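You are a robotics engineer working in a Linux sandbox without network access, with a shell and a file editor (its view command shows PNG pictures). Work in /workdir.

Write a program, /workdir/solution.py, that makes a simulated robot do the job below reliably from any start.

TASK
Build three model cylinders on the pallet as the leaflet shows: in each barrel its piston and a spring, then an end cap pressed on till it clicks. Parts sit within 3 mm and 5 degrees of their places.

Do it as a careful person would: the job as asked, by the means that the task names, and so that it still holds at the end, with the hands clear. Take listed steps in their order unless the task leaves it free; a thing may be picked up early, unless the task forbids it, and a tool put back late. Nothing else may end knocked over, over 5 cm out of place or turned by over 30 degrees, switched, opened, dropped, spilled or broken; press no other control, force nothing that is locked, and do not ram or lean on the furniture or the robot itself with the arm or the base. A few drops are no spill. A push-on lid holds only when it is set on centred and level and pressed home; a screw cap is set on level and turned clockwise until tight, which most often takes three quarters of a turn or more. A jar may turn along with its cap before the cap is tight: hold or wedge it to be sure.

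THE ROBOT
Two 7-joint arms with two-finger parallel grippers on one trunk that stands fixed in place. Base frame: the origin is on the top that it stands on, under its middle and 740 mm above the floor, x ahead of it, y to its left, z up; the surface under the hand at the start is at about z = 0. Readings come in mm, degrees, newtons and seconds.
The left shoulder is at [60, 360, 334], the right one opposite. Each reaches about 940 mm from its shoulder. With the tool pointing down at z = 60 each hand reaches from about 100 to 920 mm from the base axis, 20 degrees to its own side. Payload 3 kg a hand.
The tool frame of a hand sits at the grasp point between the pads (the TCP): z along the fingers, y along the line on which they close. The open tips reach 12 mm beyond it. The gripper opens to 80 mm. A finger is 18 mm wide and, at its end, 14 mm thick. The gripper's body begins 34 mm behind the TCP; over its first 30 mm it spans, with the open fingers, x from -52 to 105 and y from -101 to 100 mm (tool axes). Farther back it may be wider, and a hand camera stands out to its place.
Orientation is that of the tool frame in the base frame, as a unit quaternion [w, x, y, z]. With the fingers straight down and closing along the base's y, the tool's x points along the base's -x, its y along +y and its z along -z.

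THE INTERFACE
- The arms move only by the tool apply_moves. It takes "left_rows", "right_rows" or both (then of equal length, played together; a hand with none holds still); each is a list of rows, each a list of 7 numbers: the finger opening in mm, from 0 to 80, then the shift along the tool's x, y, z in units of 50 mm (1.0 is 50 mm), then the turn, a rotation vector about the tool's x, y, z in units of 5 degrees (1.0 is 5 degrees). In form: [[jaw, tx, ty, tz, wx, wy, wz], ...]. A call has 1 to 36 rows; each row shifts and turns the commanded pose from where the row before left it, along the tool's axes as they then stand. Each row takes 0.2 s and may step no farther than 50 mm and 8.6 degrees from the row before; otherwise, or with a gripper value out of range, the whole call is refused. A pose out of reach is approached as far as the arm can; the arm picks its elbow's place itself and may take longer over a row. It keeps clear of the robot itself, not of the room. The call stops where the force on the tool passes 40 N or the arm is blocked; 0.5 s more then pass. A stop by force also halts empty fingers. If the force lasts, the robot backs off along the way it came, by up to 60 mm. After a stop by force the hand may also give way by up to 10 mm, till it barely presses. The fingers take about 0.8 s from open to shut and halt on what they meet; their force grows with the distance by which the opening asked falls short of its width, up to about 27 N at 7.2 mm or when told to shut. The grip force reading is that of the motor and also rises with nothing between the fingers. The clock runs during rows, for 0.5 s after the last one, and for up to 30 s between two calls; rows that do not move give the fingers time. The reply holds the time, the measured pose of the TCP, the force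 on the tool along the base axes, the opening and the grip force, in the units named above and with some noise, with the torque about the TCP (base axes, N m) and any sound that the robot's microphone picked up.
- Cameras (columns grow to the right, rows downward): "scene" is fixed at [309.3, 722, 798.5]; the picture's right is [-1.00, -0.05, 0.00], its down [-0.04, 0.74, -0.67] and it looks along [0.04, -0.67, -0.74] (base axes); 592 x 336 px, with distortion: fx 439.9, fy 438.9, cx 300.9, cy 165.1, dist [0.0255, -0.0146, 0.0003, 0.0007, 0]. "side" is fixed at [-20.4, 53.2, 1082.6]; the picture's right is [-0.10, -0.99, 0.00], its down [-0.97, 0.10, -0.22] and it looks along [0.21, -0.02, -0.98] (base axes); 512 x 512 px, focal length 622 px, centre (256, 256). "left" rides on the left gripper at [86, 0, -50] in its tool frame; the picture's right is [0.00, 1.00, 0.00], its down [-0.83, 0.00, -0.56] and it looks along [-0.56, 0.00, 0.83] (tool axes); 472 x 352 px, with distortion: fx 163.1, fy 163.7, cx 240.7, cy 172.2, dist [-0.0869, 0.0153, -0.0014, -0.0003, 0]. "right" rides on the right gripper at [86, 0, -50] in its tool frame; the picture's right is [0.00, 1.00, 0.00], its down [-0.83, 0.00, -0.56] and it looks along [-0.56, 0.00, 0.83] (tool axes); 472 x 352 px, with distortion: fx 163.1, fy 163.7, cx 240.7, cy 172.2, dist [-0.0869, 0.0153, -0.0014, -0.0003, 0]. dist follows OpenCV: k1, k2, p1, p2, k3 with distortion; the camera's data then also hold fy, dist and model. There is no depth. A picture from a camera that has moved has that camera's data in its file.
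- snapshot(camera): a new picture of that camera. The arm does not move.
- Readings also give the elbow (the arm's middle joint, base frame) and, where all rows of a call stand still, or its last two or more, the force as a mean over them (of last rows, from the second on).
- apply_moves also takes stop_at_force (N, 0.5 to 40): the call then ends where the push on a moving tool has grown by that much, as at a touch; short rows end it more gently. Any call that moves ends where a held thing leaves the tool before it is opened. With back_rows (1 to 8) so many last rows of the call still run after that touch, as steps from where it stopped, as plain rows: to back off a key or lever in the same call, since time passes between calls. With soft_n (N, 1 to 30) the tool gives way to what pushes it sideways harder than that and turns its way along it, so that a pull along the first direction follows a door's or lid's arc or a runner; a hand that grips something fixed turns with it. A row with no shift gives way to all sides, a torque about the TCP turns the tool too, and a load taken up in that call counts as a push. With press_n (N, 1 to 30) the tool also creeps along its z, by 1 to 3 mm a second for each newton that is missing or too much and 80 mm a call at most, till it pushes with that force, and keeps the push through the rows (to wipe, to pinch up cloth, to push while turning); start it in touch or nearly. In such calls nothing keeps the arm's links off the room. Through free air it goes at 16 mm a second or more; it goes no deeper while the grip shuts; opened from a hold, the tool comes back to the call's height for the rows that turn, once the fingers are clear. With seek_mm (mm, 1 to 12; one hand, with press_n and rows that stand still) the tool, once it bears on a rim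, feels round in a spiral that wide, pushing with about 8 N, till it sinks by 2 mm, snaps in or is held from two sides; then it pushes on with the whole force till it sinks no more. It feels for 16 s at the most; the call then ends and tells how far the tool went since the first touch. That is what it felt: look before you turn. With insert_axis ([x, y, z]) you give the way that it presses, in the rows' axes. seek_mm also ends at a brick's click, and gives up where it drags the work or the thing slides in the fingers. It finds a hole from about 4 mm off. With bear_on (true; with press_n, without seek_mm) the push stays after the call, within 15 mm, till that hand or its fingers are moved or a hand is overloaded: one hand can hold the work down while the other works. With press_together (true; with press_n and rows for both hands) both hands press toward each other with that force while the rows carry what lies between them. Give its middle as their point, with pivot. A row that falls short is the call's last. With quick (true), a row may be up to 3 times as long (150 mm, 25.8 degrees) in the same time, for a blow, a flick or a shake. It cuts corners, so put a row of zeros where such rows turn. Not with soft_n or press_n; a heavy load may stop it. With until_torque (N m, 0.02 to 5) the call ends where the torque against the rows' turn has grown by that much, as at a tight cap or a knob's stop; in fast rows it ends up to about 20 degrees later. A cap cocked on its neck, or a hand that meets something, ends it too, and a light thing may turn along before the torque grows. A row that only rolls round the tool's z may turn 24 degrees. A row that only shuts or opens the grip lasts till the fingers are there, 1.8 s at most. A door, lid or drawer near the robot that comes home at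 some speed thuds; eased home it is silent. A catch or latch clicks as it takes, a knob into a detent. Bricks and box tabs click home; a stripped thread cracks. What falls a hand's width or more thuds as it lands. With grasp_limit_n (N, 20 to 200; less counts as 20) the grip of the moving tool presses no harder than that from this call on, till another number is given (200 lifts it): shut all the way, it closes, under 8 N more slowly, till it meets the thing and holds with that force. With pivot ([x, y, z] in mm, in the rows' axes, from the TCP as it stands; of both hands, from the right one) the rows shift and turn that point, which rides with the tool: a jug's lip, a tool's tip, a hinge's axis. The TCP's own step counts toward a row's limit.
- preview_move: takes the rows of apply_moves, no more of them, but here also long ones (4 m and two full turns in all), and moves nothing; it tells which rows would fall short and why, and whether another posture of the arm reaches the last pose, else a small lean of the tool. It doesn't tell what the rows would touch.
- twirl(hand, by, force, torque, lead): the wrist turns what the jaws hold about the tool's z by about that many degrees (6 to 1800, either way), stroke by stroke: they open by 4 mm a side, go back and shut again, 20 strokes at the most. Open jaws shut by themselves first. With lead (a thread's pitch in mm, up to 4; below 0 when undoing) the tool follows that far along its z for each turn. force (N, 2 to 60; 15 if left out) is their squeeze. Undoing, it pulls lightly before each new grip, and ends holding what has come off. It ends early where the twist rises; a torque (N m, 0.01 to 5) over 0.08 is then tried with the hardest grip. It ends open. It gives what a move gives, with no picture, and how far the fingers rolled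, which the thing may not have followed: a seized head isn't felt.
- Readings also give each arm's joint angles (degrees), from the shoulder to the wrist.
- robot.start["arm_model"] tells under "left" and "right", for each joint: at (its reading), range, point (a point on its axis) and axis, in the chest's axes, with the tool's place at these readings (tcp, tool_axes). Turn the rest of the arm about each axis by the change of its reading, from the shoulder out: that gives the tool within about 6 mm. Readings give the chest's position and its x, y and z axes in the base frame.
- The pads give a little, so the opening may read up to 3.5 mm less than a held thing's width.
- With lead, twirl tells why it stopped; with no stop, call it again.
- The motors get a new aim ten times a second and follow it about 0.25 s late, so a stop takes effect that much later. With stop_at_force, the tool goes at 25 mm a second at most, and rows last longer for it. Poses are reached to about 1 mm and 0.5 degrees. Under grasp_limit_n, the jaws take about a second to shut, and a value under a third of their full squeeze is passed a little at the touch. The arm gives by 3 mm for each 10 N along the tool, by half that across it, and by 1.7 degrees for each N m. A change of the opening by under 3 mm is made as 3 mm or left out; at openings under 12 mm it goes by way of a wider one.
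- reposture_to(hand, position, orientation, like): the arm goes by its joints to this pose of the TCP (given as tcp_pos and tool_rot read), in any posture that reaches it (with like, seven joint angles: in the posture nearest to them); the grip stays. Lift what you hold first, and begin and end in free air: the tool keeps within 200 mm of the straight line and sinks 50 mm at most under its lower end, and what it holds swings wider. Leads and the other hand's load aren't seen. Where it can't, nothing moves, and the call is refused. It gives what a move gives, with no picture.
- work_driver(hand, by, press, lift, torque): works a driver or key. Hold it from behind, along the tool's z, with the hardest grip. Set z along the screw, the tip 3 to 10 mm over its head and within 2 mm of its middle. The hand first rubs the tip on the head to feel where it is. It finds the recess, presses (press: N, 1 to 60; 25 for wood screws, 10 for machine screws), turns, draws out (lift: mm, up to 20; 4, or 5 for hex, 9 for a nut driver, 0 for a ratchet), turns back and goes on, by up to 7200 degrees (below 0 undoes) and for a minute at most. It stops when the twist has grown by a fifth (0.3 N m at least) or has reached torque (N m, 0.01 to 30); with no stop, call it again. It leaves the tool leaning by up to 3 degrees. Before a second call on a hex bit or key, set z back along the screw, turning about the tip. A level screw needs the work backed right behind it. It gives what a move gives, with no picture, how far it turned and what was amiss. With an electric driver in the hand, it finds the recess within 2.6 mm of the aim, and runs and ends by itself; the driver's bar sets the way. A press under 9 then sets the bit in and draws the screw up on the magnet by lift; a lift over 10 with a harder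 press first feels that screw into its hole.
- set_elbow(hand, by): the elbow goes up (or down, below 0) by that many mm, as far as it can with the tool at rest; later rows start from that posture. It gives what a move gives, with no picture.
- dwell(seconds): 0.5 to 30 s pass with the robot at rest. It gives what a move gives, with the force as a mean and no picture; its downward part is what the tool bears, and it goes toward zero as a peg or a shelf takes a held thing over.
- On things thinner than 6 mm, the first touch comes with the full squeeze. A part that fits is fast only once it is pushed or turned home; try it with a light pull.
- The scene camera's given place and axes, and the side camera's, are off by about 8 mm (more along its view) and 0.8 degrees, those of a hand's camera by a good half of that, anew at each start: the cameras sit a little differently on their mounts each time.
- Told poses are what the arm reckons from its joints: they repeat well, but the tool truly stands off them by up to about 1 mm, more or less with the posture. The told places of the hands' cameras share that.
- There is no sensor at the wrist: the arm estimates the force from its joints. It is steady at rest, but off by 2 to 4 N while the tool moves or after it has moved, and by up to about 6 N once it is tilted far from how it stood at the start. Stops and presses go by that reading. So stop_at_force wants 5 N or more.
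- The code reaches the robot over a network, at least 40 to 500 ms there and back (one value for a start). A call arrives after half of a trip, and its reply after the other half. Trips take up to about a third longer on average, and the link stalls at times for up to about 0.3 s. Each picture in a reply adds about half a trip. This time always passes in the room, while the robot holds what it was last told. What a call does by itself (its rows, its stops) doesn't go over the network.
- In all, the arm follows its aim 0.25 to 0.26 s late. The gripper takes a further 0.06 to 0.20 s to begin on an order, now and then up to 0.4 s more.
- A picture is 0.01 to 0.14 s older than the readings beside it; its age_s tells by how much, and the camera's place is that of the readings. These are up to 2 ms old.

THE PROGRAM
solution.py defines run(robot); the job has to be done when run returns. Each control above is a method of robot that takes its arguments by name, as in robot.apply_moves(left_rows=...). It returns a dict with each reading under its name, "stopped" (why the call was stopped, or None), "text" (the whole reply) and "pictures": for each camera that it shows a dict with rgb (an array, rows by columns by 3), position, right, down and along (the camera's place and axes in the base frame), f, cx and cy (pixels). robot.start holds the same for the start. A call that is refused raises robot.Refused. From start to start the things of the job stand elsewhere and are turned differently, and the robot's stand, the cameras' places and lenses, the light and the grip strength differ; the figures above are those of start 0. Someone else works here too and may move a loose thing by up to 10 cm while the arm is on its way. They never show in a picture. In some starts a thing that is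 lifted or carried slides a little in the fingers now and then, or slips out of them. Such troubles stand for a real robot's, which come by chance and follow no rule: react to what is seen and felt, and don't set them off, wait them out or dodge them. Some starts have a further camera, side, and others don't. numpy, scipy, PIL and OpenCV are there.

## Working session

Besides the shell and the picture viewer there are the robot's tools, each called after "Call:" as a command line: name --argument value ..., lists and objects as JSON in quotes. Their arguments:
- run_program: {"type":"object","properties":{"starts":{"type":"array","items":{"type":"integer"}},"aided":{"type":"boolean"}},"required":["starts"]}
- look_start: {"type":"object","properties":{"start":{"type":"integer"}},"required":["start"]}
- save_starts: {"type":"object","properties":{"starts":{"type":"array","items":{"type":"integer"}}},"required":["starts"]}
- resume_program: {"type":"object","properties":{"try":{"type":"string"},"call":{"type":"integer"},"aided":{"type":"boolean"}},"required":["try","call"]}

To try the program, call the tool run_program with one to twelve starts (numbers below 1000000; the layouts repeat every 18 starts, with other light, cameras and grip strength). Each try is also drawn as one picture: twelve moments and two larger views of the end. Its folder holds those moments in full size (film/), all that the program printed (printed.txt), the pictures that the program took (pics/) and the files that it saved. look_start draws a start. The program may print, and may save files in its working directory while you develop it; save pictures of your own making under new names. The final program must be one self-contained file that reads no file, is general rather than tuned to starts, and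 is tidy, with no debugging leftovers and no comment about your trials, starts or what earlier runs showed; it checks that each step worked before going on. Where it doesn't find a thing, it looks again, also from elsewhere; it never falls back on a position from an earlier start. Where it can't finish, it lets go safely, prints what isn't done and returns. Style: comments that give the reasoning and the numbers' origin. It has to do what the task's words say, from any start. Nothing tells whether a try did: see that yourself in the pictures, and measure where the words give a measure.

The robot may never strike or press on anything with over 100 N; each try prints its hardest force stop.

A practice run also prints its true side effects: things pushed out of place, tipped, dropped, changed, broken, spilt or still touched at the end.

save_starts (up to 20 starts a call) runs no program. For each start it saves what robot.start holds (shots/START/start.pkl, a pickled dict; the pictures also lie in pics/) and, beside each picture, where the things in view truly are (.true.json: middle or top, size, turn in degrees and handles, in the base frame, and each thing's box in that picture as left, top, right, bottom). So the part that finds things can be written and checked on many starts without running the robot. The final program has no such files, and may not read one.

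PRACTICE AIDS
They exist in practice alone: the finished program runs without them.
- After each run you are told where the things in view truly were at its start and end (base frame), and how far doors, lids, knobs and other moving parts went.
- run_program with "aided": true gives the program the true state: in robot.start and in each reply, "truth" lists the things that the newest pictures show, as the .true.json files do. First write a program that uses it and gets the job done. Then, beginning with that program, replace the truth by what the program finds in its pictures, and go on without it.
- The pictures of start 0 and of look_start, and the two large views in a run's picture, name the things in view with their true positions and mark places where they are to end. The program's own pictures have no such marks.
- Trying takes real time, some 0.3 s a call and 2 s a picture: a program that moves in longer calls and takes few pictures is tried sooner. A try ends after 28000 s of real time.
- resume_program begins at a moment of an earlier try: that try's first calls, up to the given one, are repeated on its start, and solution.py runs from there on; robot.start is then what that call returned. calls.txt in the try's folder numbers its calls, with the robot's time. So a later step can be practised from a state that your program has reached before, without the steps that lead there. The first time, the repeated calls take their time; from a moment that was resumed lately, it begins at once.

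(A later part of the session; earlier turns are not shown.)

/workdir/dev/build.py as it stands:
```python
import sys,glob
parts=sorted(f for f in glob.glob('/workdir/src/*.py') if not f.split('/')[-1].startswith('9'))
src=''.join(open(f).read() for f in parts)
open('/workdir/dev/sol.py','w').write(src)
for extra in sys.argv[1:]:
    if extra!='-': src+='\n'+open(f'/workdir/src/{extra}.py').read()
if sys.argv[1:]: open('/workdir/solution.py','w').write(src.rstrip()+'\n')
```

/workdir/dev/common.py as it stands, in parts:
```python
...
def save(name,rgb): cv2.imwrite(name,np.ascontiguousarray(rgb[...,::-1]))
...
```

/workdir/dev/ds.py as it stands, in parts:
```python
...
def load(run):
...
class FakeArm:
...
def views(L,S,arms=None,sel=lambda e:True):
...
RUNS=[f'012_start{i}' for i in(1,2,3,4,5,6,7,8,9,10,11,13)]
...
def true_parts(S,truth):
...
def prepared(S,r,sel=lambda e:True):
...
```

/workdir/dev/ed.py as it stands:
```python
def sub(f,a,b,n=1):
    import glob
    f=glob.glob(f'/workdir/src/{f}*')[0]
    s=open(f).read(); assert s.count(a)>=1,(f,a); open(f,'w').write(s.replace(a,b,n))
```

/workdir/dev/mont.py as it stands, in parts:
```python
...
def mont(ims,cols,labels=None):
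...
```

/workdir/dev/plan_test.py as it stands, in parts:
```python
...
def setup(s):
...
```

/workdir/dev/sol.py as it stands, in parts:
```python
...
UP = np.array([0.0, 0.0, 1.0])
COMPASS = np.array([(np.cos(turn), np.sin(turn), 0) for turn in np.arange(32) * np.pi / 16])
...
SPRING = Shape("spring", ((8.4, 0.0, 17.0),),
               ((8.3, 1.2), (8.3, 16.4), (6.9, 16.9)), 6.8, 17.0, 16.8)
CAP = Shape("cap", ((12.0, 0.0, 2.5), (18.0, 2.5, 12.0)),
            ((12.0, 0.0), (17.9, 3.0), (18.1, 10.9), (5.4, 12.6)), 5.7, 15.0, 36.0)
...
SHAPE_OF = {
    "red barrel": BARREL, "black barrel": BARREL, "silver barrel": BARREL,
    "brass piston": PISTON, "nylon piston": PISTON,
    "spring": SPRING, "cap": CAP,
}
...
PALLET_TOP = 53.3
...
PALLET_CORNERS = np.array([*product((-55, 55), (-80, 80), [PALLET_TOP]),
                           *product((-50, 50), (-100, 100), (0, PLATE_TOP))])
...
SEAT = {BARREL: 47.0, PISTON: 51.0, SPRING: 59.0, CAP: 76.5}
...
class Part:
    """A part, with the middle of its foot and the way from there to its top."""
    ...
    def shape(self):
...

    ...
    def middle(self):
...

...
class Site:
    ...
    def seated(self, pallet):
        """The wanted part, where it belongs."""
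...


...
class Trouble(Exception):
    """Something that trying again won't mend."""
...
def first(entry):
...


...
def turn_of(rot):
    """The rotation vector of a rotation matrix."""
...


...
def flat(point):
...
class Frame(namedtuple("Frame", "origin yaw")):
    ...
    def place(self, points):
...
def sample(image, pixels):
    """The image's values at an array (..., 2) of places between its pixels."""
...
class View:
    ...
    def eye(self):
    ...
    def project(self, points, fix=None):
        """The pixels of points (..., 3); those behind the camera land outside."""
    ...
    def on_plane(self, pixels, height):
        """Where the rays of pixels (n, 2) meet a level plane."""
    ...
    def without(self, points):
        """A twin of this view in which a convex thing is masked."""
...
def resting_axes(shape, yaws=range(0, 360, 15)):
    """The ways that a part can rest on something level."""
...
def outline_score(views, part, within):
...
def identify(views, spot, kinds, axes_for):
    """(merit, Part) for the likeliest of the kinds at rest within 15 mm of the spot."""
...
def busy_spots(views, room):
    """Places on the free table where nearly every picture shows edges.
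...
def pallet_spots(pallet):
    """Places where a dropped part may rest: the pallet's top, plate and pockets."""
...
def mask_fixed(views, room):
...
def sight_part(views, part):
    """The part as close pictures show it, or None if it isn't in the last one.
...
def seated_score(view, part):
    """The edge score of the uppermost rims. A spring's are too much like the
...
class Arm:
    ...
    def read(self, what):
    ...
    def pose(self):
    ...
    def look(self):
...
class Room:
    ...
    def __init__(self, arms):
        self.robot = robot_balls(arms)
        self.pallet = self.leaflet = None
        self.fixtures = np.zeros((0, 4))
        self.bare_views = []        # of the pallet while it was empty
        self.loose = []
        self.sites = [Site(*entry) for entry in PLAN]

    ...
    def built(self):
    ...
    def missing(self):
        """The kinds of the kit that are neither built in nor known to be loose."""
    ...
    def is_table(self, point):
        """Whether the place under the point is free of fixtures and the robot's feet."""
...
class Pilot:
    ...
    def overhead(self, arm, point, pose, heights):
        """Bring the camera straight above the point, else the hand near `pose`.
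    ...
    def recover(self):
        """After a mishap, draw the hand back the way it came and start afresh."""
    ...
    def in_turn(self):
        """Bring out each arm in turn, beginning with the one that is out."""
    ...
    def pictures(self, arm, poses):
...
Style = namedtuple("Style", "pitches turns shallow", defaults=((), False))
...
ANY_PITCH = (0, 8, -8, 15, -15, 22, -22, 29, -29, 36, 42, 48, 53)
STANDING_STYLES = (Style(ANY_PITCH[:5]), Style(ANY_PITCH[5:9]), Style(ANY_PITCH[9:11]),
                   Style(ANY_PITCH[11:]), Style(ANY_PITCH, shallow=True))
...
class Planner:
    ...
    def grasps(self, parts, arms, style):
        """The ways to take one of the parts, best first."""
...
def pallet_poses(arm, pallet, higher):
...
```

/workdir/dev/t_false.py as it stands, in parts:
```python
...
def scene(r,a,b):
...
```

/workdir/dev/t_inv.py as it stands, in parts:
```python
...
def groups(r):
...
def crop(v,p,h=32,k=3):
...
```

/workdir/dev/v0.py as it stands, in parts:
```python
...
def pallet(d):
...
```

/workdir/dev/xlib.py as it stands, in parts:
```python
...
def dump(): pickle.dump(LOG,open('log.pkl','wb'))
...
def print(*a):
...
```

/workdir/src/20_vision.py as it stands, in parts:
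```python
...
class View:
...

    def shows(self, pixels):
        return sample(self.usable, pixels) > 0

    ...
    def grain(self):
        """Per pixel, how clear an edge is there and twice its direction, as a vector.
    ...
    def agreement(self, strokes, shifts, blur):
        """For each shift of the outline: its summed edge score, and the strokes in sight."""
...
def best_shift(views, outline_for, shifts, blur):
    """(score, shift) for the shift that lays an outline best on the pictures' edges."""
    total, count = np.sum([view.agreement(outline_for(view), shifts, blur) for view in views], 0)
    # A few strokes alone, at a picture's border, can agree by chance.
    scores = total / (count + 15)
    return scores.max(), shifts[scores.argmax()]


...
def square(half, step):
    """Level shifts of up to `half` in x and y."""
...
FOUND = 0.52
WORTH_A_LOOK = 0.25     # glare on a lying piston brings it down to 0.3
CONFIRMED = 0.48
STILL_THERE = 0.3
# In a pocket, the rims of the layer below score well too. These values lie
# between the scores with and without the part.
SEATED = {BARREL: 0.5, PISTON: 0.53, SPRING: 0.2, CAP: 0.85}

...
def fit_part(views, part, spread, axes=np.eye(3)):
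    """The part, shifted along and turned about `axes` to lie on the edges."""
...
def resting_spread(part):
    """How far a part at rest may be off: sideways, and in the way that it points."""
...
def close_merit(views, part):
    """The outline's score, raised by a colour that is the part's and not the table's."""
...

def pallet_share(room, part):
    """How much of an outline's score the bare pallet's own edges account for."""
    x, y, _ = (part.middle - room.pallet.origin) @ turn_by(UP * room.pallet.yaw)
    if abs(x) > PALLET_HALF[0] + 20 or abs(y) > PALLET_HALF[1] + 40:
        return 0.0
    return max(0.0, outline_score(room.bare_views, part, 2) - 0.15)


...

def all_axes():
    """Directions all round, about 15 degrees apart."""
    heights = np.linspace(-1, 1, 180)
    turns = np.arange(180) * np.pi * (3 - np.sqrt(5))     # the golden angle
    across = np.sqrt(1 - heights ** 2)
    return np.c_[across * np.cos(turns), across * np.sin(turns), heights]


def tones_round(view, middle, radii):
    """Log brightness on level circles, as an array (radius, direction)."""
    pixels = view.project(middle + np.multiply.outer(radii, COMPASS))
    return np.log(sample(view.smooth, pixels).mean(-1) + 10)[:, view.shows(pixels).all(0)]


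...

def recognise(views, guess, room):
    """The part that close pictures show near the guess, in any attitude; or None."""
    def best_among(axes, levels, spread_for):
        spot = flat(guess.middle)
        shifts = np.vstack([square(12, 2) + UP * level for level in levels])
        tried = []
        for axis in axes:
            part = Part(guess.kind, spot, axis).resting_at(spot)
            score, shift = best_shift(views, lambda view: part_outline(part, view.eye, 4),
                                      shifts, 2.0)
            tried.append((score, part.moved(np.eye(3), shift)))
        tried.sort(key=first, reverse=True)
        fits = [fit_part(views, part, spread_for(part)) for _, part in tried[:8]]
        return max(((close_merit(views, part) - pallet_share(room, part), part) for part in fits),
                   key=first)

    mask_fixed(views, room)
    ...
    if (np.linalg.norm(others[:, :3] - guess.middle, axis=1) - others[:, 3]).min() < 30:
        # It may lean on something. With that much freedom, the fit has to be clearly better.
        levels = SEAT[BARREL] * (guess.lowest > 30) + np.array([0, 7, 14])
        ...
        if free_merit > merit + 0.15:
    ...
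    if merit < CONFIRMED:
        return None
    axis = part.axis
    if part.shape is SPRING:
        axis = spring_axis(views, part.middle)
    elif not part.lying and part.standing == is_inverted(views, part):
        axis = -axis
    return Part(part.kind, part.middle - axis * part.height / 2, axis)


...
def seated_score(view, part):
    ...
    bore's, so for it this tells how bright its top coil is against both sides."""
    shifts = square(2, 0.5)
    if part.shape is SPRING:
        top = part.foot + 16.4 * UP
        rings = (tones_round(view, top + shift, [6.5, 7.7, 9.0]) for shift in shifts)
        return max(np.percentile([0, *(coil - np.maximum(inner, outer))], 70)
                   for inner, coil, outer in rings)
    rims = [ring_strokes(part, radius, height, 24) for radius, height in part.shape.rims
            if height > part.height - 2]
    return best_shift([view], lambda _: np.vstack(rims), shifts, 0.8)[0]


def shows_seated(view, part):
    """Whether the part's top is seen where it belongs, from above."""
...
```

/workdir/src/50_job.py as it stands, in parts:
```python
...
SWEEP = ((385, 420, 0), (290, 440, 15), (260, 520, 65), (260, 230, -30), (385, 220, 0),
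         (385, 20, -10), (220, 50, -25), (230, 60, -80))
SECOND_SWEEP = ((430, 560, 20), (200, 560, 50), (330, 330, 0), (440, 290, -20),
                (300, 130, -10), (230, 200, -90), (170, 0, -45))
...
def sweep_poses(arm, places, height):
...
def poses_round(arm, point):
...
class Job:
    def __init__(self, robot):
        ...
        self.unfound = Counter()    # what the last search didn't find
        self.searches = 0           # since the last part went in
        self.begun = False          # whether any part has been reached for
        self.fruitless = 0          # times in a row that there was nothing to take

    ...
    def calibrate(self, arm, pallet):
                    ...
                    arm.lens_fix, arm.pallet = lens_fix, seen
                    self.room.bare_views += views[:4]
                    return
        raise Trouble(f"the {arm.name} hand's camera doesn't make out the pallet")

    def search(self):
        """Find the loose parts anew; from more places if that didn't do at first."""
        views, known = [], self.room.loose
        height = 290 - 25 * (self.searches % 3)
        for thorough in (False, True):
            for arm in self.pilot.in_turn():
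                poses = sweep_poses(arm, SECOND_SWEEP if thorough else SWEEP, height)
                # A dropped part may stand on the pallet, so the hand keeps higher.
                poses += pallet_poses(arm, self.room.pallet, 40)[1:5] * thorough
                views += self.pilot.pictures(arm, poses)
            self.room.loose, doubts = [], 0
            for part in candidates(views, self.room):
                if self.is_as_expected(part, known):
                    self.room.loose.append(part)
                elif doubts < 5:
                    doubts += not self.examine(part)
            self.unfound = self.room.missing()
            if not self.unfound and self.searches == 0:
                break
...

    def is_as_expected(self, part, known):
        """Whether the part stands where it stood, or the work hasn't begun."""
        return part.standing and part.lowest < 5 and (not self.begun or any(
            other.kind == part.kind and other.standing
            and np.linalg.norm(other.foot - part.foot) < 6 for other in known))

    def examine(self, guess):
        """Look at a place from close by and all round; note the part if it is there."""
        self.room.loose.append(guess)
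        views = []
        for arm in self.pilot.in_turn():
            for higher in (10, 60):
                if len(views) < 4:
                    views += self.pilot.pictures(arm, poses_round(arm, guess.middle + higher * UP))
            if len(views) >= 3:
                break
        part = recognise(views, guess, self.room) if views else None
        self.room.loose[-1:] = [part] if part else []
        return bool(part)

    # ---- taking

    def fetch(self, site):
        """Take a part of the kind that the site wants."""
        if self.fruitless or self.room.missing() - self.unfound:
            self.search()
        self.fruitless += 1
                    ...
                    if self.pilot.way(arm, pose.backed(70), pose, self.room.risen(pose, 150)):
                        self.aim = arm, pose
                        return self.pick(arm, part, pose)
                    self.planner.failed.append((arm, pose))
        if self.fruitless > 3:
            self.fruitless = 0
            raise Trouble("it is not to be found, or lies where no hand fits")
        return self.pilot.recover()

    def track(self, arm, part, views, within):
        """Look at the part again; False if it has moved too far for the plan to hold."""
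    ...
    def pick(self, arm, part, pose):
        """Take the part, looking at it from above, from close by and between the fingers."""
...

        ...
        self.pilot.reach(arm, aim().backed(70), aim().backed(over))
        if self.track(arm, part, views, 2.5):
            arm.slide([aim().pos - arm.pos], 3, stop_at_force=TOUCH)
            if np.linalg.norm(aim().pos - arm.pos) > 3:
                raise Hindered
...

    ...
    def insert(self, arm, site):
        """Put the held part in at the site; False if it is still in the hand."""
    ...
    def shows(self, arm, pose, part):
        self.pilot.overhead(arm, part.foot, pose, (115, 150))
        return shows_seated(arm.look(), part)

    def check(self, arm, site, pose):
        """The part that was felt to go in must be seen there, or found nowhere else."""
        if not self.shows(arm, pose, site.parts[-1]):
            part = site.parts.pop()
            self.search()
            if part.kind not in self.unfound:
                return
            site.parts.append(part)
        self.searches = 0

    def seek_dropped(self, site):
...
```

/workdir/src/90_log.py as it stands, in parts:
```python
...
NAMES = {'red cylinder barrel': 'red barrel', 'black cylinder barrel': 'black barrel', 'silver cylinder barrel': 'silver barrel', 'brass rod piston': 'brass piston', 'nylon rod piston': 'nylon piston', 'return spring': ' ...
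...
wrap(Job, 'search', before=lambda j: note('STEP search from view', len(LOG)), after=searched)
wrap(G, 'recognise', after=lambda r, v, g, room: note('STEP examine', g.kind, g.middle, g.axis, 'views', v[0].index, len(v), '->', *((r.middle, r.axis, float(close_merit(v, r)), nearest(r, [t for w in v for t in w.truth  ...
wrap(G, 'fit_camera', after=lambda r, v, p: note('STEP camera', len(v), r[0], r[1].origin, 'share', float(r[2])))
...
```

View /workdir/view/a.png

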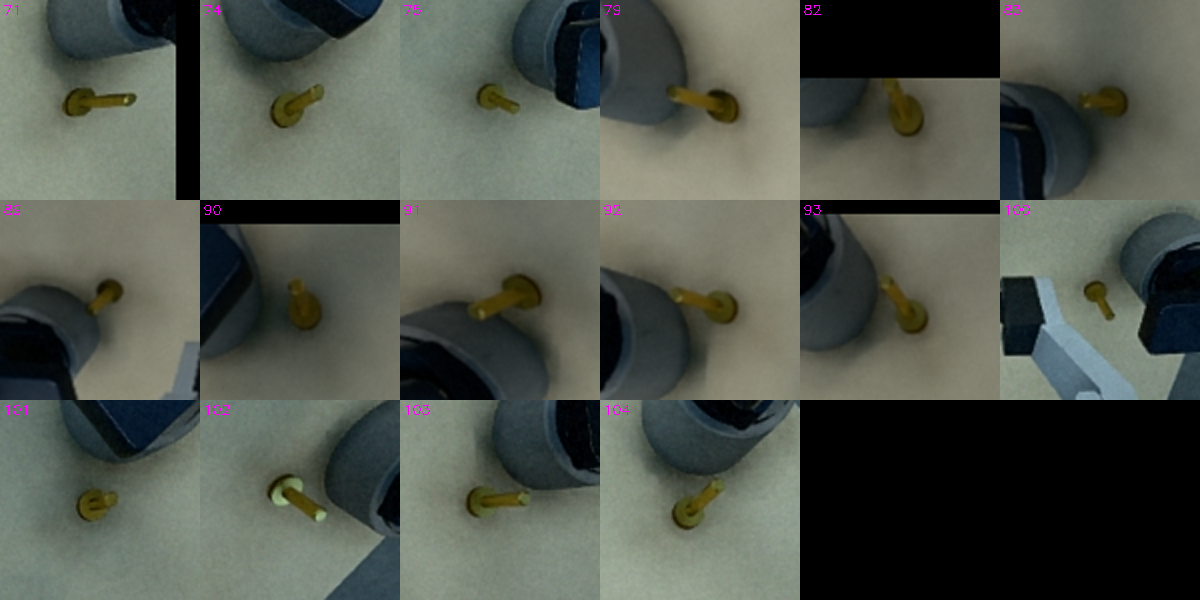

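```bash
cd /workdir/dev; cat > t_fresh.py <<'EOF'
from t_inv import *
from t_false import scene
import time,re
from copy import copy
from scipy import ndimage
def since(v,old,mode):
    tw=copy(v);px=np.indices(v.usable.shape)[::-1].reshape(2,-1).T.astype(float)
    g=v.grain
    then=S.sample(old.grain,old.project(v.on_plane(px,25))).reshape(g.shape)
    if mode==0: tw.grain=g-then
    else:
        tw.grain=g*np.clip(1-mode*(g*then).sum(2)/((g*g).sum(2)+1e-6),0,1)[...,None]
    tw.soft={};return tw
def pairs(r,a,b):
    V,room,P=scene(r,a,b);L=load(r)
    arms={v.arm.name:v.arm for v in V}
    O=views(L[6:36],S,arms)[0]
    PR=[(v,o) for v in V for o in O if v.arm is o.arm and np.linalg.norm(v.tool_pos-o.tool_pos)<5 and np.abs(v.tool_rot-o.tool_rot).max()<.03]
    return PR,room,P
if __name__=='__main__':
  for spec in sys.argv[1:]:
    r,a=spec.split(':');a=int(a);PR,room,P=pairs(r,a,a+15)
    print(spec,len(PR),'dpos',np.round(np.percentile([np.linalg.norm(v.tool_pos-o.tool_pos) for v,o in PR],[50,100]),1),'drot',np.round(np.percentile([np.linalg.norm(S.turn_of(v.tool_rot@o.tool_rot.T)) for v,o in PR],[50,100]),2))
    V=[v for v,o in PR];S.mask_fixed(V,room)
    for mode in(None,1,1.5):
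        F=V if mode is None else [since(v,o,mode) for v,o in PR];t=time.time()
        on=[v.without(room.pallet.place(S.PALLET_CORNERS)) for v in F]
        spots=S.busy_spots(on,room);out=[]
        for kind in('silver barrel','nylon piston','spring'):
            R=[S.identify(seen,sp,[kind],lambda sh:S.resting_axes(sh,range(0,360,30))) for sp,seen in [(s,on) for s in spots]+[(s,F) for s in S.pallet_spots(room.pallet)] if all(np.linalg.norm(S.flat(sp-p.middle))>26 for p in P+room.built())]
            R=[(m,p) for m,p in R if p and all(np.linalg.norm(p.middle-o.middle)>24 for o in P+room.built())]
            if R: m,p=max(R,key=S.first);out.append(f'{kind[:8]} {m:.2f} {p.middle.round()}')
        print('  ',mode,len(spots),'; '.join(out),round(time.time()-t),flush=True)
EOF
(python3 t_fresh.py 020_start26:266 020_start27:90 > /tmp/f1 2>&1 &) ; grep -h "search from" ../runs/020_start3[015]/log.txt | head -0; for s in 30 31 35; do grep "search from" ../runs/020_start$s/log.txt | head -4 | awk '{printf "%s ", $NF}'; echo; done; python3 t_fresh.py 020_start31:94 020_start35:112; cat /tmp/f1
```

```text
20 80 109 164 
20 94 123 195 
20 69 112 135 
020_start31:94 16 dpos [0.9 2.1] drot [0.37 0.63]
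   None 35 silver b 0.75 [334.   2.  18.]; nylon pi 0.42 [ 250. -113.   22.]; spring 0.83 [340.  14.   8.] 40
   1 2 silver b 0.12 [ 238. -103.   32.]; nylon pi 0.13 [262.  -2.  63.]; spring 0.13 [242. -93.  22.] 22
   1.5 1 silver b 0.12 [ 238. -103.   32.]; nylon pi 0.12 [262.  -2.  63.]; spring 0.13 [242. -93.  22.] 22
020_start35:112 16 dpos [1.3 3. ] drot [0.44 0.95]
   None 34 silver b 0.69 [334. 114.  18.]; nylon pi 0.32 [251.  37.  36.]; spring 0.80 [340. 102.   8.] 36
   1 0 silver b 0.11 [257.  41.  32.]; nylon pi 0.18 [255. 108.  63.]; spring 0.16 [266.  49.  22.] 22
   1.5 0 silver b 0.08 [255.  41.  32.]; nylon pi 0.16 [255. 108.  63.]; spring 0.16 [266.  49.  22.] 22
020_start26:266 16 dpos [1.3 3. ] drot [0.38 0.9 ]
   None 39 silver b 0.70 [335.  33.  18.]; nylon pi 0.25 [272. 131.   9.]; spring 0.78 [341.  35.   8.] 49
   1 3 silver b 0.09 [259. -43.  32.]; nylon pi 0.09 [277.   8.  63.]; spring 0.06 [343. -43.  22.] 26
   1.5 3 silver b 0.07 [259. -43.  32.]; nylon pi 0.09 [247. -43.  23.]; spring 0.06 [263.   4.  62.] 25
020_start27:90 16 dpos [0.9 1.9] drot [0.27 0.61]
   None 44 silver b 0.63 [335. 121.  18.]; nylon pi 0.55 [489. -75.   9.]; spring 0.76 [272.  34.   8.] 42
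```

```bash
cd /workdir/dev; cat > t_fresh2.py <<'EOF'
from t_fresh import *
for r in('019_start20','019_start21','019_start23'):
    L=load(r);idx=[e['i'] for e in L if e['tag']=='sweep1'];PR,room,P=pairs(r,idx[0],idx[-1])
    V=[v for v,o in PR];S.mask_fixed(V,room);F=[since(v,o,1) for v,o in PR]
    on=[v.without(room.pallet.place(S.PALLET_CORNERS)) for v in F];spots=S.busy_spots(on,room);out=[]
    for kind,t,_ in groups(r):
        c=S.flat(t['centre']);sp=min(spots,key=lambda s:np.linalg.norm(s-c))
        m,p=S.identify(on,sp,[kind],S.resting_axes);m0,_=S.identify(V,sp,[kind],S.resting_axes)
        out.append(f"{kind[:6]} {t['tilt']} d{np.linalg.norm(sp-c):.0f} {m0:.2f}>{m:.2f}"+(f"/{S.outline_score(on,p,1):.2f}" if p else ''))
    print(r,len(PR),len(spots),'; '.join(out))
EOF
python3 t_fresh2.py
```

```text
019_start20 16 17 red ba 0 d16 1.10>1.06/1.10; black  0 d14 0.99>0.97/1.12; nylon  0 d288 0.25>0.25/0.31; silver 180 d19 0.49>0.49/0.49; brass  102 d10 0.54>0.56/0.60; cap 180 d11 0.92>0.91/1.10; brass  102 d16 0.52>0.51/0.53; spring 180 d3 0.93>0.92/0.95; spring 0 d2 0.90>0.89/0.94; spring 0 d0 0.89>0.88/0.95; cap 0 d12 1.18>1.17/1.20
019_start21 16 18 spring 90 d1 0.60>0.60/0.66; black  0 d15 0.92>0.91/1.20; nylon  0 d107 0.00>0.00; spring 180 d3 0.96>0.95/1.02; brass  102 d13 0.58>0.57/0.66; cap 0 d11 1.15>1.14/1.19; red ba 90 d14 0.80>0.79/0.88; brass  102 d13 0.62>0.61/0.71; silver 180 d17 0.74>0.71/0.89; spring 0 d1 0.93>0.92/0.99; cap 0 d14 1.13>1.12/1.16; cap 0 d12 1.02>1.01/1.17
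019_start23 16 13 nylon  102 d9 0.34>0.34/0.37; spring 0 d62 0.00>0.00; cap 0 d16 1.12>1.08/1.13; cap 180 d12 1.09>1.08/1.17; spring 0 d1 0.59>0.58/0.61; black  90 d16 0.83>0.81/0.81; silver 0 d80 0.12>0.12/0.15; brass  102 d10 0.30>0.29/0.39; spring 180 d3 0.82>0.81/0.90; cap 180 d11 0.92>0.92/1.00
```

```bash
cd /workdir/dev; cat > t_sp.py <<'EOF'
from t_inv import *
import glob,os
ims=[];lab=[]
for r in sorted(glob.glob('/workdir/runs/020*')):
    r=os.path.basename(r);L=load(r)
    for e in L:
        if e['tag']=='shows' and e['part'][0] in('spring','nylon piston'):
            arms={n:FakeArm(n) for n in('left','right')};arms[e['arm']].lens_fix=e['fix'];v=views([e],S,arms)[0][0]
            p=S.Part('spring',S.flat(e['part'][1])+59*S.UP);s=S.seated_score(v,p)
            if s<.27 and (e['part'][0]=='spring' or r[-2:] in('26','30','31','35')):
                ims.append(np.clip(255*(crop(v,p.foot+17*S.UP,40,3)/255.)**.7,0,255).astype(np.uint8));lab.append(f"{r[-2:]} {e['part'][0][:3]} {s:.2f}")
save('/workdir/view/a.png',mont(ims[:12],6,lab))
EOF
python3 t_sp.py
```

```text
(no output)
```

View /workdir/view/a.png

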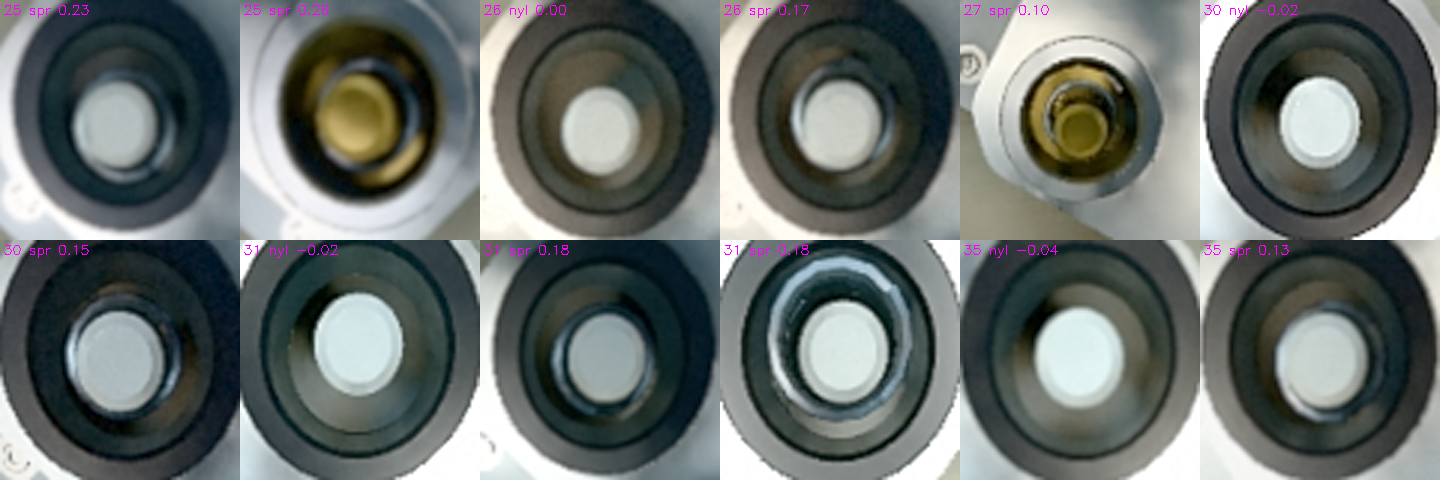

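```bash
cd /workdir/dev; cat > t_sp2.py <<'EOF'
from t_inv import *
import glob,os
D=[]
if not os.path.exists('/tmp/sp.pkl'):
  for r in [x for x in RUNS if x!='012_start6']+[os.path.basename(p) for p in sorted(glob.glob('/workdir/runs/017*')+glob.glob('/workdir/runs/020*'))]:
    if r in RUNS: L,arms=prepared(S,r)
    else: L=load(r);arms={n:FakeArm(n) for n in('left','right')}
    for e in L:
        if not(e['tag'][-3:]=='841' or e['tag'] in('shows','sight_seat')): continue
        v=views([e],S,arms)[0][0]
        if r not in RUNS: v.arm.lens_fix=e['fix']
        T=[p for p in true_parts(S,e['truth']) if np.linalg.norm((p.foot-v.eye)[:2])<10 and p.foot[2]>40]
        B=[p for p in T if p.shape is S.BARREL]
        if not B: continue
        b=S.sight_part([v],B[0]) or B[0];c=S.flat(b.foot)
        if e['site']: n=len(e['site'][1])
        elif e['part']: n=sum(S.SEAT[s]<=S.SEAT[S.SHAPE_OF[e['part'][0]]] for s in S.SEAT)
        if n in(2,3) and sum(p.kind=='spring' for p in T)<=n-2:
            rs=np.arange(4,12.01,.25)
            px=v.project(c+75.4*S.UP+np.multiply.outer(rs,S.COMPASS))
            D.append((r,e['i'],n-2,B[0].kind,round(v.eye[2]),S.sample(v.rgb,px),S.sample(v.smooth,px)))
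  pickle.dump(D,open('/tmp/sp.pkl','wb'))
D=pickle.load(open('/tmp/sp.pkl','rb'));rs=np.arange(4,12.01,.25)
y=np.array([d[2] for d in D]);h=np.array([d[4] for d in D]);print(len(D),y.sum(),np.unique(h//10,return_counts=True))
res=[]
for sm in(5,6):
 for chn,ch in(('grey',[1/3]*3),('blue',[0,0,1])):
  for k in(2,3,4,5):
   for lo,hi in((6,9.5),(6.5,9),(6.5,10)):
    for q in(30,50,70):
     for lg in(10,40):
        f=[]
        for d in D:
            t=np.log(d[sm]@ch+lg);m=(rs[k:-k]>=lo)&(rs[k:-k]<=hi)
            f.append(np.percentile((t[k:-k]-np.maximum(t[:-2*k],t[2*k:]))[m].max(0),q))
        f=np.array(f);th=np.sort(f);err=[((f>t)!=y).sum() for t in th];t=th[np.argmin(err)]
        res.append((min(err),sm,chn,k,lo,hi,q,lg,round(t,3),np.percentile(f[y==0],[50,90,100]).round(2).tolist(),np.percentile(f[y==1],[0,10,50]).round(2).tolist()))
for x in sorted(res)[:8]: print(x)
print([x for x in sorted(res) if x[1]==6 and x[2]=='grey'][:3])
EOF
python3 t_sp2.py
```

```text
193 89 (array([15, 16, 17, 18, 19, 20, 21, 22]), array([16, 96, 12,  4, 22, 33,  6,  4]))
(np.int64(1), 5, 'grey', 3, 6, 9.5, 70, 10, np.float64(0.126), [0.04, 0.08, 0.13], [0.07, 0.26, 0.47])
(np.int64(1), 5, 'grey', 4, 6.5, 10, 70, 10, np.float64(0.144), [0.05, 0.11, 0.19], [0.16, 0.33, 0.71])
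(np.int64(1), 5, 'grey', 4, 6.5, 10, 70, 40, np.float64(0.116), [0.03, 0.08, 0.13], [0.12, 0.24, 0.47])
(np.int64(2), 5, 'blue', 4, 6.5, 10, 70, 40, np.float64(0.164), [0.07, 0.14, 0.2], [0.17, 0.28, 0.58])
(np.int64(2), 5, 'grey', 2, 6, 9.5, 70, 10, np.float64(0.059), [0.03, 0.05, 0.07], [0.03, 0.1, 0.21])
(np.int64(2), 5, 'grey', 2, 6.5, 9, 70, 10, np.float64(0.063), [0.02, 0.04, 0.06], [0.02, 0.09, 0.21])
(np.int64(2), 5, 'grey', 3, 6.5, 9, 70, 10, np.float64(0.103), [0.03, 0.06, 0.1], [0.06, 0.22, 0.45])
(np.int64(2), 5, 'grey', 3, 6.5, 10, 70, 10, np.float64(0.096), [0.04, 0.07, 0.13], [0.1, 0.24, 0.47])
[(np.int64(2), 6, 'grey', 2, 6, 9.5, 70, 10, np.float64(0.045), [0.02, 0.03, 0.04], [0.02, 0.07, 0.16]), (np.int64(2), 6, 'grey', 3, 6.5, 10, 70, 10, np.float64(0.084), [0.02, 0.06, 0.11], [0.07, 0.16, 0.34]), (np.int64(2), 6, 'grey', 3, 6.5, 10, 70, 40, np.float64(0.067), [0.02, 0.04, 0.08], [0.05, 0.11, 0.24])]
```

```bash
cd /workdir; cat > /tmp/e2.py <<'EOF'
import sys,re; sys.path.insert(0,'/workdir/dev')
from ed import sub
f='/workdir/src/20_vision.py';s=open(f).read()
a=s.index('def pallet_share');b=s.index('def all_axes')
s=s[:a]+'''class Scan:
    """Pictures of the whole table, in which the loose parts are sought.

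    The pallet's own edges can pass for almost any part that lies on or beside
    it. So such readings rest on `fresh` edges only, which the first pictures
    from the same places lack.
    """

    def __init__(self, views, room):
        mask_fixed(views, room)
        self.views, self.room = views, room
        self.fresh = [view.since(old) for view in views for old in room.first_views
                      if view.repeats(old)]

    def nearest_views(self, point):
        showing = [view for view in self.views if view.shows(view.project(point))]
        return sorted(showing, key=lambda view: np.linalg.norm(view.eye - point))[:6]

    def bears_out(self, part):
        return part.standing and part.lowest < 5 or outline_score(self.fresh, part, 1) > NEW

    def table_places(self, views):
        views = [view.without(self.room.pallet.place(PALLET_CORNERS)) for view in views]
        return [(spot, views) for spot in busy_spots(views, self.room)]

    def likely(self, places, kinds, axes_for, least):
        room = self.room

        def is_open(point, berth):
            return all(np.linalg.norm(point - part.middle) > berth
                       for part in room.loose + room.built())

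        readings = [(*identify(views, spot, kinds, axes_for), views)
                    for spot, views in places if is_open(spot + 10 * UP, 24)]
        for merit, part, views in sorted(readings, key=first, reverse=True):
            if (merit > least and part.kind in room.missing() and is_open(part.middle, 18)
                    and (part.lowest > 5 or room.is_table(part.middle))):
                yield fit_part(views, part, resting_spread(part))

    def candidates(self):
        """Readings of the parts that `room.loose` lacks, while the caller fills it.

        First come those that clearly stand on the table, then those that have
        fallen or are on the pallet, then the faint ones.
        """
        room, on_table = self.room, self.table_places(self.views)
        # At first all kinds are tried, lest a part be taken for one that's missing.
        yield from self.likely(on_table, list(SHAPE_OF), lambda _: [UP], FOUND)
        if room.missing() and self.fresh:
            places = self.table_places(self.fresh)
            places += [(spot, self.fresh) for spot in pallet_spots(room.pallet)]
            yield from self.likely(places, list(room.missing()), resting_axes, WORTH_A_LOOK)
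        yield from self.likely(on_table, list(room.missing()), lambda _: [UP], WORTH_A_LOOK)


'''+s[b:]
open(f,'w').write(s)
sub('20','''    def shows(self, pixels):''','''    def repeats(self, old):
        """Whether both were taken from one place. Poses repeat to about 3 mm and 1 degree."""
        return (self.arm is old.arm and np.linalg.norm(self.tool_pos - old.tool_pos) < 8
                and np.linalg.norm(turn_of(self.tool_rot @ old.tool_rot.T)) < 3)

    def since(self, old):
        """A twin of this view without the edges that the old one has as well."""
        pixels = np.indices(self.usable.shape)[::-1].reshape(2, -1).T
        then = sample(old.grain, old.project(self.on_plane(pixels, PALLET_TOP / 2)))
        shared = ((self.grain * then.reshape(self.grain.shape)).sum(2)
                  / ((self.grain ** 2).sum(2) + 1e-6))
        twin = copy(self)
        twin.grain, twin.soft = self.grain * np.clip(1 - shared, 0, 1)[..., None], {}
        return twin

    def shows(self, pixels):''')
sub('20','''    total, count = np.sum([view.agreement(outline_for(view), shifts, blur) for view in views], 0)
''','''    total, count = sum((np.array(view.agreement(outline_for(view), shifts, blur))
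                        for view in views), np.zeros((2, len(shifts))))
''')
sub('20','''STILL_THERE = 0.3
''','''STILL_THERE = 0.3
NEW = 0.2               # what is left of old edges scores under 0.18
''')
sub('20','SPRING: 0.2, CAP','SPRING: 0.08, CAP')
sub('20','''    shifts = square(2, 0.5)
    if part.shape is SPRING:
        top = part.foot + 16.4 * UP
        rings = (tones_round(view, top + shift, [6.5, 7.7, 9.0]) for shift in shifts)
        return max(np.percentile([0, *(coil - np.maximum(inner, outer))], 70)
                   for inner, coil, outer in rings)
''','''    if part.shape is SPRING:
        tones = tones_round(view, part.foot + 16.4 * UP, np.arange(5.75, 10.8, 0.25))
        ridges = tones[3:-3] - np.maximum(tones[:-6], tones[6:])
        return np.percentile(ridges.max(0), 70)
''')
sub('20','np.vstack(rims), shifts, 0.8)[0]','np.vstack(rims), square(2, 0.5), 0.8)[0]')
sub('20','''    """Log brightness on level circles, as an array (radius, direction)."""
    pixels = view.project(middle + np.multiply.outer(radii, COMPASS))
    return np.log(sample(view.smooth, pixels).mean(-1) + 10)[:, view.shows(pixels).all(0)]
''','''    """Log brightness on level circles, as an array (radius, direction)."""
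    pixels = view.project(middle + np.multiply.outer(radii, COMPASS))
    return np.log(sample(view.smooth, pixels).mean(-1) + 10)
''')
sub('20','''def recognise(views, guess, room):
    """The part that close pictures show near the guess, in any attitude; or None."""''','''def recognise(views, guess, room, is_credible):
    """The part that close pictures show near the guess, in any attitude; or None."""''')
sub('20','''        return max(((close_merit(views, part) - pallet_share(room, part), part) for part in fits),
                   key=first)
''','''        return max(((close_merit(views, part) * is_credible(part), part) for part in fits),
                   key=first)
''')
sub('20','''    axis = part.axis
    if part.shape is SPRING:''','''    axis = part.axis
    views = [view for view in views if view.shows(view.project(part.middle))] or views
    if part.shape is SPRING:''')
sub('40','self.bare_views = []        # of the pallet while it was empty','self.first_views = []       # of the table before the work began')
sub('50','''                    self.room.bare_views += views[:4]
''','')
f='/workdir/src/50_job.py';s=open(f).read()
a=s.index('    def search(self)');b=s.index('    def is_as_expected')
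s=s[:a]+'''    def search(self):
        """Find the loose parts anew; from more places if some aren't found at first."""
        room, views, known = self.room, [], self.room.loose
        for places, height in ((SWEEP, 290), (SECOND_SWEEP, 290 - 20 * self.fruitless)):
            for arm in self.pilot.in_turn():
                views += self.pilot.pictures(arm, sweep_poses(arm, places, height))
            room.first_views = room.first_views or list(views)
            room.loose, scan, doubts = [], Scan(views, room), 0
            for part in scan.candidates():
                if self.is_as_expected(part, known):
                    room.loose.append(part)
                elif doubts < 4:
                    doubts += not self.examine(part, scan)
            known, self.unfound = known + room.loose, room.missing()
            if not self.unfound:
                return

'''+s[b:]
a=s.index('    def is_as_expected');b=s.index('    # ---- taking')
s=s[:a]+'''    def is_as_expected(self, part, known):
        """Whether the part stands where it stood, or the work hasn't begun."""
        return part.standing and part.lowest < 5 and (not self.begun or any(
            other.kind == part.kind and other.standing
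            and np.linalg.norm(other.foot - part.foot) < 6 for other in known))

    def examine(self, guess, scan=None):
        """Look at a place from close by and all round; note the part if it is there.

        Where the hand has no room for that, the scan's pictures have to do.
        """
        self.room.loose.append(guess)
        views = []
        for arm in self.pilot.in_turn():
            for higher in (10, 60):
                if len(views) < 4:
                    views += self.pilot.pictures(arm, poses_round(arm, guess.middle + higher * UP))
            if len(views) >= 3:
                break
        else:
            views += scan.nearest_views(guess.middle) if scan else []
        part = recognise(views, guess, self.room, scan.bears_out if scan else lambda _: True)
        self.room.loose[-1:] = [part] if part else []
        return bool(part)

'''+s[b:]
open(f,'w').write(s)
sub('50','''        self.searches = 0           # since the last part went in
''','')
sub('50','''        if not self.shows(arm, pose, site.parts[-1]):
            part = site.parts.pop()
            self.search()
            if part.kind not in self.unfound:
                return
            site.parts.append(part)
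        self.searches = 0
''','''        if not self.shows(arm, pose, site.parts[-1]):
            self.room.surplus = site.parts[-1].kind
            self.search()
''') if 0 else None
sub('50','''        if not self.shows(arm, pose, site.parts[-1]):
            part = site.parts.pop()
            self.search()
            if part.kind not in self.unfound:
                return
            site.parts.append(part)
        self.searches = 0
''','''        if not self.shows(arm, pose, site.parts[-1]):
            part = site.parts.pop()
            self.search()
            if part.kind in self.unfound:
                site.parts.append(part)
''')
sub('50','''        self.pilot.overhead(arm, part.foot, pose, (115, 150))
        return shows_seated(arm.look(), part)
''','''        """Whether the part is seen in its seat. Glare may hide it from one height."""
        for heights in ((115, 150), (145, 180)):
            self.pilot.overhead(arm, part.foot, pose, heights)
            if shows_seated(arm.look(), part):
                return True
        return False
''')
sub('50','''                        self.aim = arm, pose
                        return self.pick(arm, part, pose)
                    self.planner.failed.append((arm, pose))
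''','''                        self.aim = arm, pose
                        self.pick(arm, part, pose)
                        if not arm.held:
                            self.planner.failed.append(self.aim)
                        return
                    self.planner.failed.append((arm, pose))
''')
sub('50','''        if self.fruitless > 3:
            self.fruitless = 0
            raise Trouble("it is not to be found, or lies where no hand fits")
        return self.pilot.recover()
''','''        if self.fruitless > 2:
            self.fruitless = 0
            raise Trouble("it is not to be found, or lies where no hand fits")
        self.pilot.recover()
''')
sub('50','''            if self.track(arm, part, views, 2.5):
                self.room.loose.remove(part)
''','''            # Tilted back, the camera is now too near the table to tell distances.
            if pose.pitch < -10 or self.track(arm, part, views, 2.5):
                self.room.loose.remove(part)
''')
sub('90','lambda r, v, g, room: note','lambda r, v, g, room, c: note')
sub('90',"'views', v[0].index, len(v)","'views', v and v[0].index, len(v)")
EOF
python3 /tmp/e2.py; python3 dev/build.py 90_log; grep -n "searches\|bare_views\|pallet_share\|pallet_poses" src/[0-8]*.py
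```

```text
src/50_job.py:40:def pallet_poses(arm, pallet, higher):
src/50_job.py:82:            views = self.pilot.pictures(arm, pallet_poses(arm, pallet, higher))
```

```bash
cd /workdir; cat > /tmp/e3.py <<'EOF'
import sys,re; sys.path.insert(0,'/workdir/dev')
from ed import sub
sub('50','''def pallet_poses(arm, pallet, higher):
    return poses_round(arm, pallet.origin + (PALLET_TOP + higher) * UP)


''','')
sub('50','''            views = self.pilot.pictures(arm, pallet_poses(arm, pallet, higher))
''','''            top = pallet.origin + (PALLET_TOP + higher) * UP
            views = self.pilot.pictures(arm, poses_round(arm, top))
''')
sub('50','''        part = recognise(views, guess, self.room, scan.bears_out if scan else lambda _: True)
''','''        part = views and recognise(views, guess, self.room, scan.bears_out if scan else bool)
''')
EOF
python3 /tmp/e3.py; python3 dev/build.py 90_log; cd dev; cat > t_scan.py <<'EOF'
from t_inv import *
from t_false import scene
import time
for spec in sys.argv[1:]:
    r,a=spec.split(':');a=int(a);V,room,P=scene(r,a,a+15);L=load(r)
    arms={v.arm.name:v.arm for v in V};room.first_views=V if a==20 else views(L[20:36],S,arms)[0]
    if 'x' in r: pass
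    t0=time.time()
    # pretend that one built spring is missing
    for site in room.sites:
        if len(site.parts)==3: site.parts.pop();break
    scan=S.Scan(V,room);T=[t for v in V for t in v.truth];out=[]
    for p in scan.candidates():
        c=[t for t in T if NAMES.get(t['name'])==p.kind];d=min([np.linalg.norm(p.middle-t['centre']) for t in c],default=99)
        if d<6: room.loose.append(p)
        if d>=6 or p.kind=='silver barrel': out.append(f"{p.kind} {p.middle.round()} {p.axis.round(1)} d{d:.0f} {S.close_merit(V,p):.2f}")
    print(spec,len(scan.fresh),out,dict(room.missing()),round(time.time()-t0),flush=True)
EOF
(python3 t_scan.py 020_start26:20 020_start34:20 020_start36:68 020_start26:266 > /tmp/f1 2>&1 &); python3 t_scan.py 020_start27:90 020_start31:94 020_start35:112 020_start30:109; sleep 20; cat /tmp/f1; cat plan_test.py | head -40
```

```text
020_start27:90 16 [] {'spring': 1} 18
020_start31:94 16 [] {'spring': 1} 16
020_start35:112 16 [] {'spring': 1} 15
020_start30:109 0 [] {'spring': 1} 3
020_start26:20 16 ['silver barrel [ 284. -323.   16.] [0. 0. 1.] d0 0.76'] {} 32
020_start34:20 16 ['silver barrel [ 274. -326.   16.] [0. 0. 1.] d5 0.59'] {} 32
020_start36:68 16 [] {} 5
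import sys,time;sys.path.insert(0,'/workdir/dev')
from ds import *
from sol import *
import sol as S
PAL={0:(290,30),1:(240,80),2:(290,30),6:(240,-20),7:(290,30),10:(290,30),13:(290,-20),16:(290,-20),9:(290,130),11:(290,130),14:(290,130)}
def setup(s):
    class R: start=start(s)
    j=Job(R);T=truth(s)
    pal=Frame(np.array([*PAL.get(s,(290,30)),0.]),0.)
    l=[t for t in T if t['name']=='leaflet'][0];yaw=l.get('yaw',l.get('turn'))+90
    j.room.furnish(pal,Frame(flat(l['centre'])-turn_by(UP*yaw)@[97,0,0],yaw));j.room.loose=true_parts(S,T)
    for a in j.arms: a.pallet=pal
    return j
if __name__=='__main__':
  for s in map(int,sys.argv[1:]):
    j=setup(s);t=time.time();out=[]
    if s==0:
        for a in j.arms:
            for nm,P,h in(('ov',OVERVIEW,360),('sw',SWEEP,290),('sw',SWEEP,240),('sw2',SECOND_SWEEP,290),('sw2',SECOND_SWEEP,240)):
                print(a.name,nm,h,[(round(j.room.strain(a,p),1),round(clearance(p,80,j.room.obstacles()))) for p in sweep_poses(a,P,h)])
    for layer in range(4):
        for site in j.room.sites:
            for k,gs in enumerate(j.planner.grasp_groups(site)):
                if gs: break
            if not gs: out.append('NONE '+site.wanted)
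            else:
                g=gs[0];j.room.loose.remove(g.part)
                out.append(f"{''.join(b.name[0] for b in j.planner.builders(site))}:{g.arm.name[0]}{g.pose.yaw:.0f}"+(f'/{g.pose.pitch}' if g.pose.pitch else '')+(f'RELAY{g.part.foot[:2]}' if k>4 else ''))
            site.parts.append(site.seated(j.room.pallet))
    print(s,' '.join(out),round(time.time()-t,1))
```

```bash
cd /workdir/dev; cat > t_map.py <<'EOF'
from plan_test import *
j=setup(0);j.room.loose=[]
kind=sys.argv[1];site=j.room.sites[0];site.parts=[]
while site.wanted!=kind: site.parts.append(site.seated(j.room.pallet))
print(kind)
for x in range(200,-1,-25):
    row=''
    for y in range(0,560,25):
        p=Part(kind,np.array([x,y,0.]));j.room.loose=[p]
        if min(np.hypot(x,y)-45,np.hypot(x-60,y-360)-72)<p.shape.stack[0][0]+3: row+='#';continue
        ch='-'
        for k,st in enumerate(STANDING_STYLES):
            if j.planner.grasps([p],j.arms,st): ch=str(k);break
        row+=ch if j.room.is_table(p.foot) else 'T'
    print(f'{x:4d}',row,flush=True)
p=Part(kind,np.array([72,45,0.]));j.room.loose=[p]
print([[(g.arm.name,g.pose.yaw,g.pose.pitch) for g in j.planner.grasps([p],j.arms,st)[:2]] for st in STANDING_STYLES])
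EOF
(timeout 500 python3 t_map.py 'brass piston' > /tmp/f1 2>&1 &); timeout 500 python3 t_map.py spring; sleep 5; cat /tmp/f1
```

```text
spring
 200 00011000000000000022111
 175 00000000000001111222211
 150 --00000000013TTTT332221
 125 --000000000-T####T33221
 100 --400000001T######T3221
  75 ---10000001T######T3222
  50 ##-4000000-T######T3222
  25 ###-000000-T######T3221
   0 ###-000000-TT####TT3221
[[], [], [], [], []]
brass piston
 200 00000000000000000022211
 175 00000000000001111122211
 150 0000000000013TTTT332221
 125 321000000003T####T33221
 100 43310000001T######T3222
  75 --310000001#######T3322
  50 ##-3000000-#######T3322
ng': 1} 22
```

```bash
cd /workdir; grep -h "unseen" runs/01[2-9]*/log.txt runs/020*/log.txt | grep -v "spring \[ *18[89]\|62.9\|63.9" | cut -c1-110 | head -20; cat > /tmp/e3.py <<'EOF'
import sys,re; sys.path.insert(0,'/workdir/dev')
from ed import sub
sub('45','''# pitched hand fits. Beyond -29 and 53 degrees the camera or the plug would
# meet the table.
''','''# pitched hand fits. Beyond -29 and 53 degrees the camera or the plug would
# meet the table, unless the part is a tall one.
''')
sub('45','''ANY_PITCH = (0, 8, -8, 15, -15, 22, -22, 29, -29, 36, 42, 48, 53)
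STANDING_STYLES = (Style(ANY_PITCH[:5]), Style(ANY_PITCH[5:9]), Style(ANY_PITCH[9:11]),
                   Style(ANY_PITCH[11:]), Style(ANY_PITCH, shallow=True))
''','''ANY_PITCH = (0, 8, -8, 15, -15, 22, -22, 29, -29, 36, 42, 48, 53, 59, 65, 71, -36, -42)
STANDING_STYLES = (Style(ANY_PITCH[:5]), Style(ANY_PITCH[5:9]), Style(ANY_PITCH[9:11]),
                   Style(ANY_PITCH[11:13]), Style(ANY_PITCH[13:]), Style(ANY_PITCH, shallow=True))
''')
EOF
python3 /tmp/e3.py; python3 dev/build.py 90_log; cd dev; sed -i 's/range(200,-1,-25)/range(175,-1,-25)/; s/range(0,560,25)/range(-100,101,25)/' t_map.py; (timeout 500 python3 t_map.py 'brass piston' > /tmp/f2 2>&1; timeout 500 python3 t_map.py 'cap' >> /tmp/f2 2>&1 &) & timeout 500 python3 t_map.py 'red barrel'; timeout 500 python3 t_map.py spring; wait; sleep 30; cat /tmp/f2
```

```text
[224] EVENT unseen red barrel [423.  101.9  16.2] err [-18.   64.9   0.2] tilt 0
[186] EVENT unseen silver barrel [ 241.5 -234.5   15.9] err [-50.5  -4.5  -0.1] tilt 0
[318] EVENT unseen spring [ 333.4 -225.5    8.6] err [-47.6 -86.5  -0.4] tilt 0
[1257] EVENT unseen spring [256.7  74.5  22.3] err [ -4.3  40.5 -45.7] tilt 0
[276] EVENT unseen brass piston [152.4  79.7  22. ] err [80.4 34.7  0. ] tilt 0
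red barrel
 175 000000000
 150 000050000
 125 001155100
 100 0135-5310
  75 0145--410
  50 035###530
  25 05#####50
   0 15#####51
[[], [], [], [], [('right', np.int64(60), 59)], [('right', np.int64(50), 65), ('right', np.int64(60), 59)]]
spring
 175 000000000
 150 000---000
 125 0005--000
 100 003---500
  75 015---510
  50 05-###-50
  25 05#####50
   0 0-#####-0
[[], [], [], [], [], []]
brass piston
 175 000000000
 150 000000000
 125 001132100
 100 013343310
  75 0134-4310
  50 034###430
  25 04#####40
   0 14#####41
[[], [], [], [], [('right', np.int64(60), 59), ('right', np.int64(50), 59)], [('right', np.int64(60), 59), ('right', np.int64(50), 59)]]
cap
 175 000000000
 150 000---000
 125 000---100
 100 003----00
  75 01-----10
  50 0--###--0
  25 0-#####-0
   0 0-#####-0
[[], [], [], [], [], []]
```

```bash
cd /workdir; cat > /tmp/e3.py <<'EOF'
import sys,re; sys.path.insert(0,'/workdir/dev')
from ed import sub
sub('90','''            NCALL[0] += 1
''','''            NCALL[0] += 1
            if NCALL[0] > 1400: raise RuntimeError('call cap')
''')
sub('90',"print(traceback.format_exc()[-600:])","print(traceback.format_exc()[-150:])")
EOF
python3 /tmp/e3.py; python3 dev/build.py 90_log
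```

```text
(no output)
```

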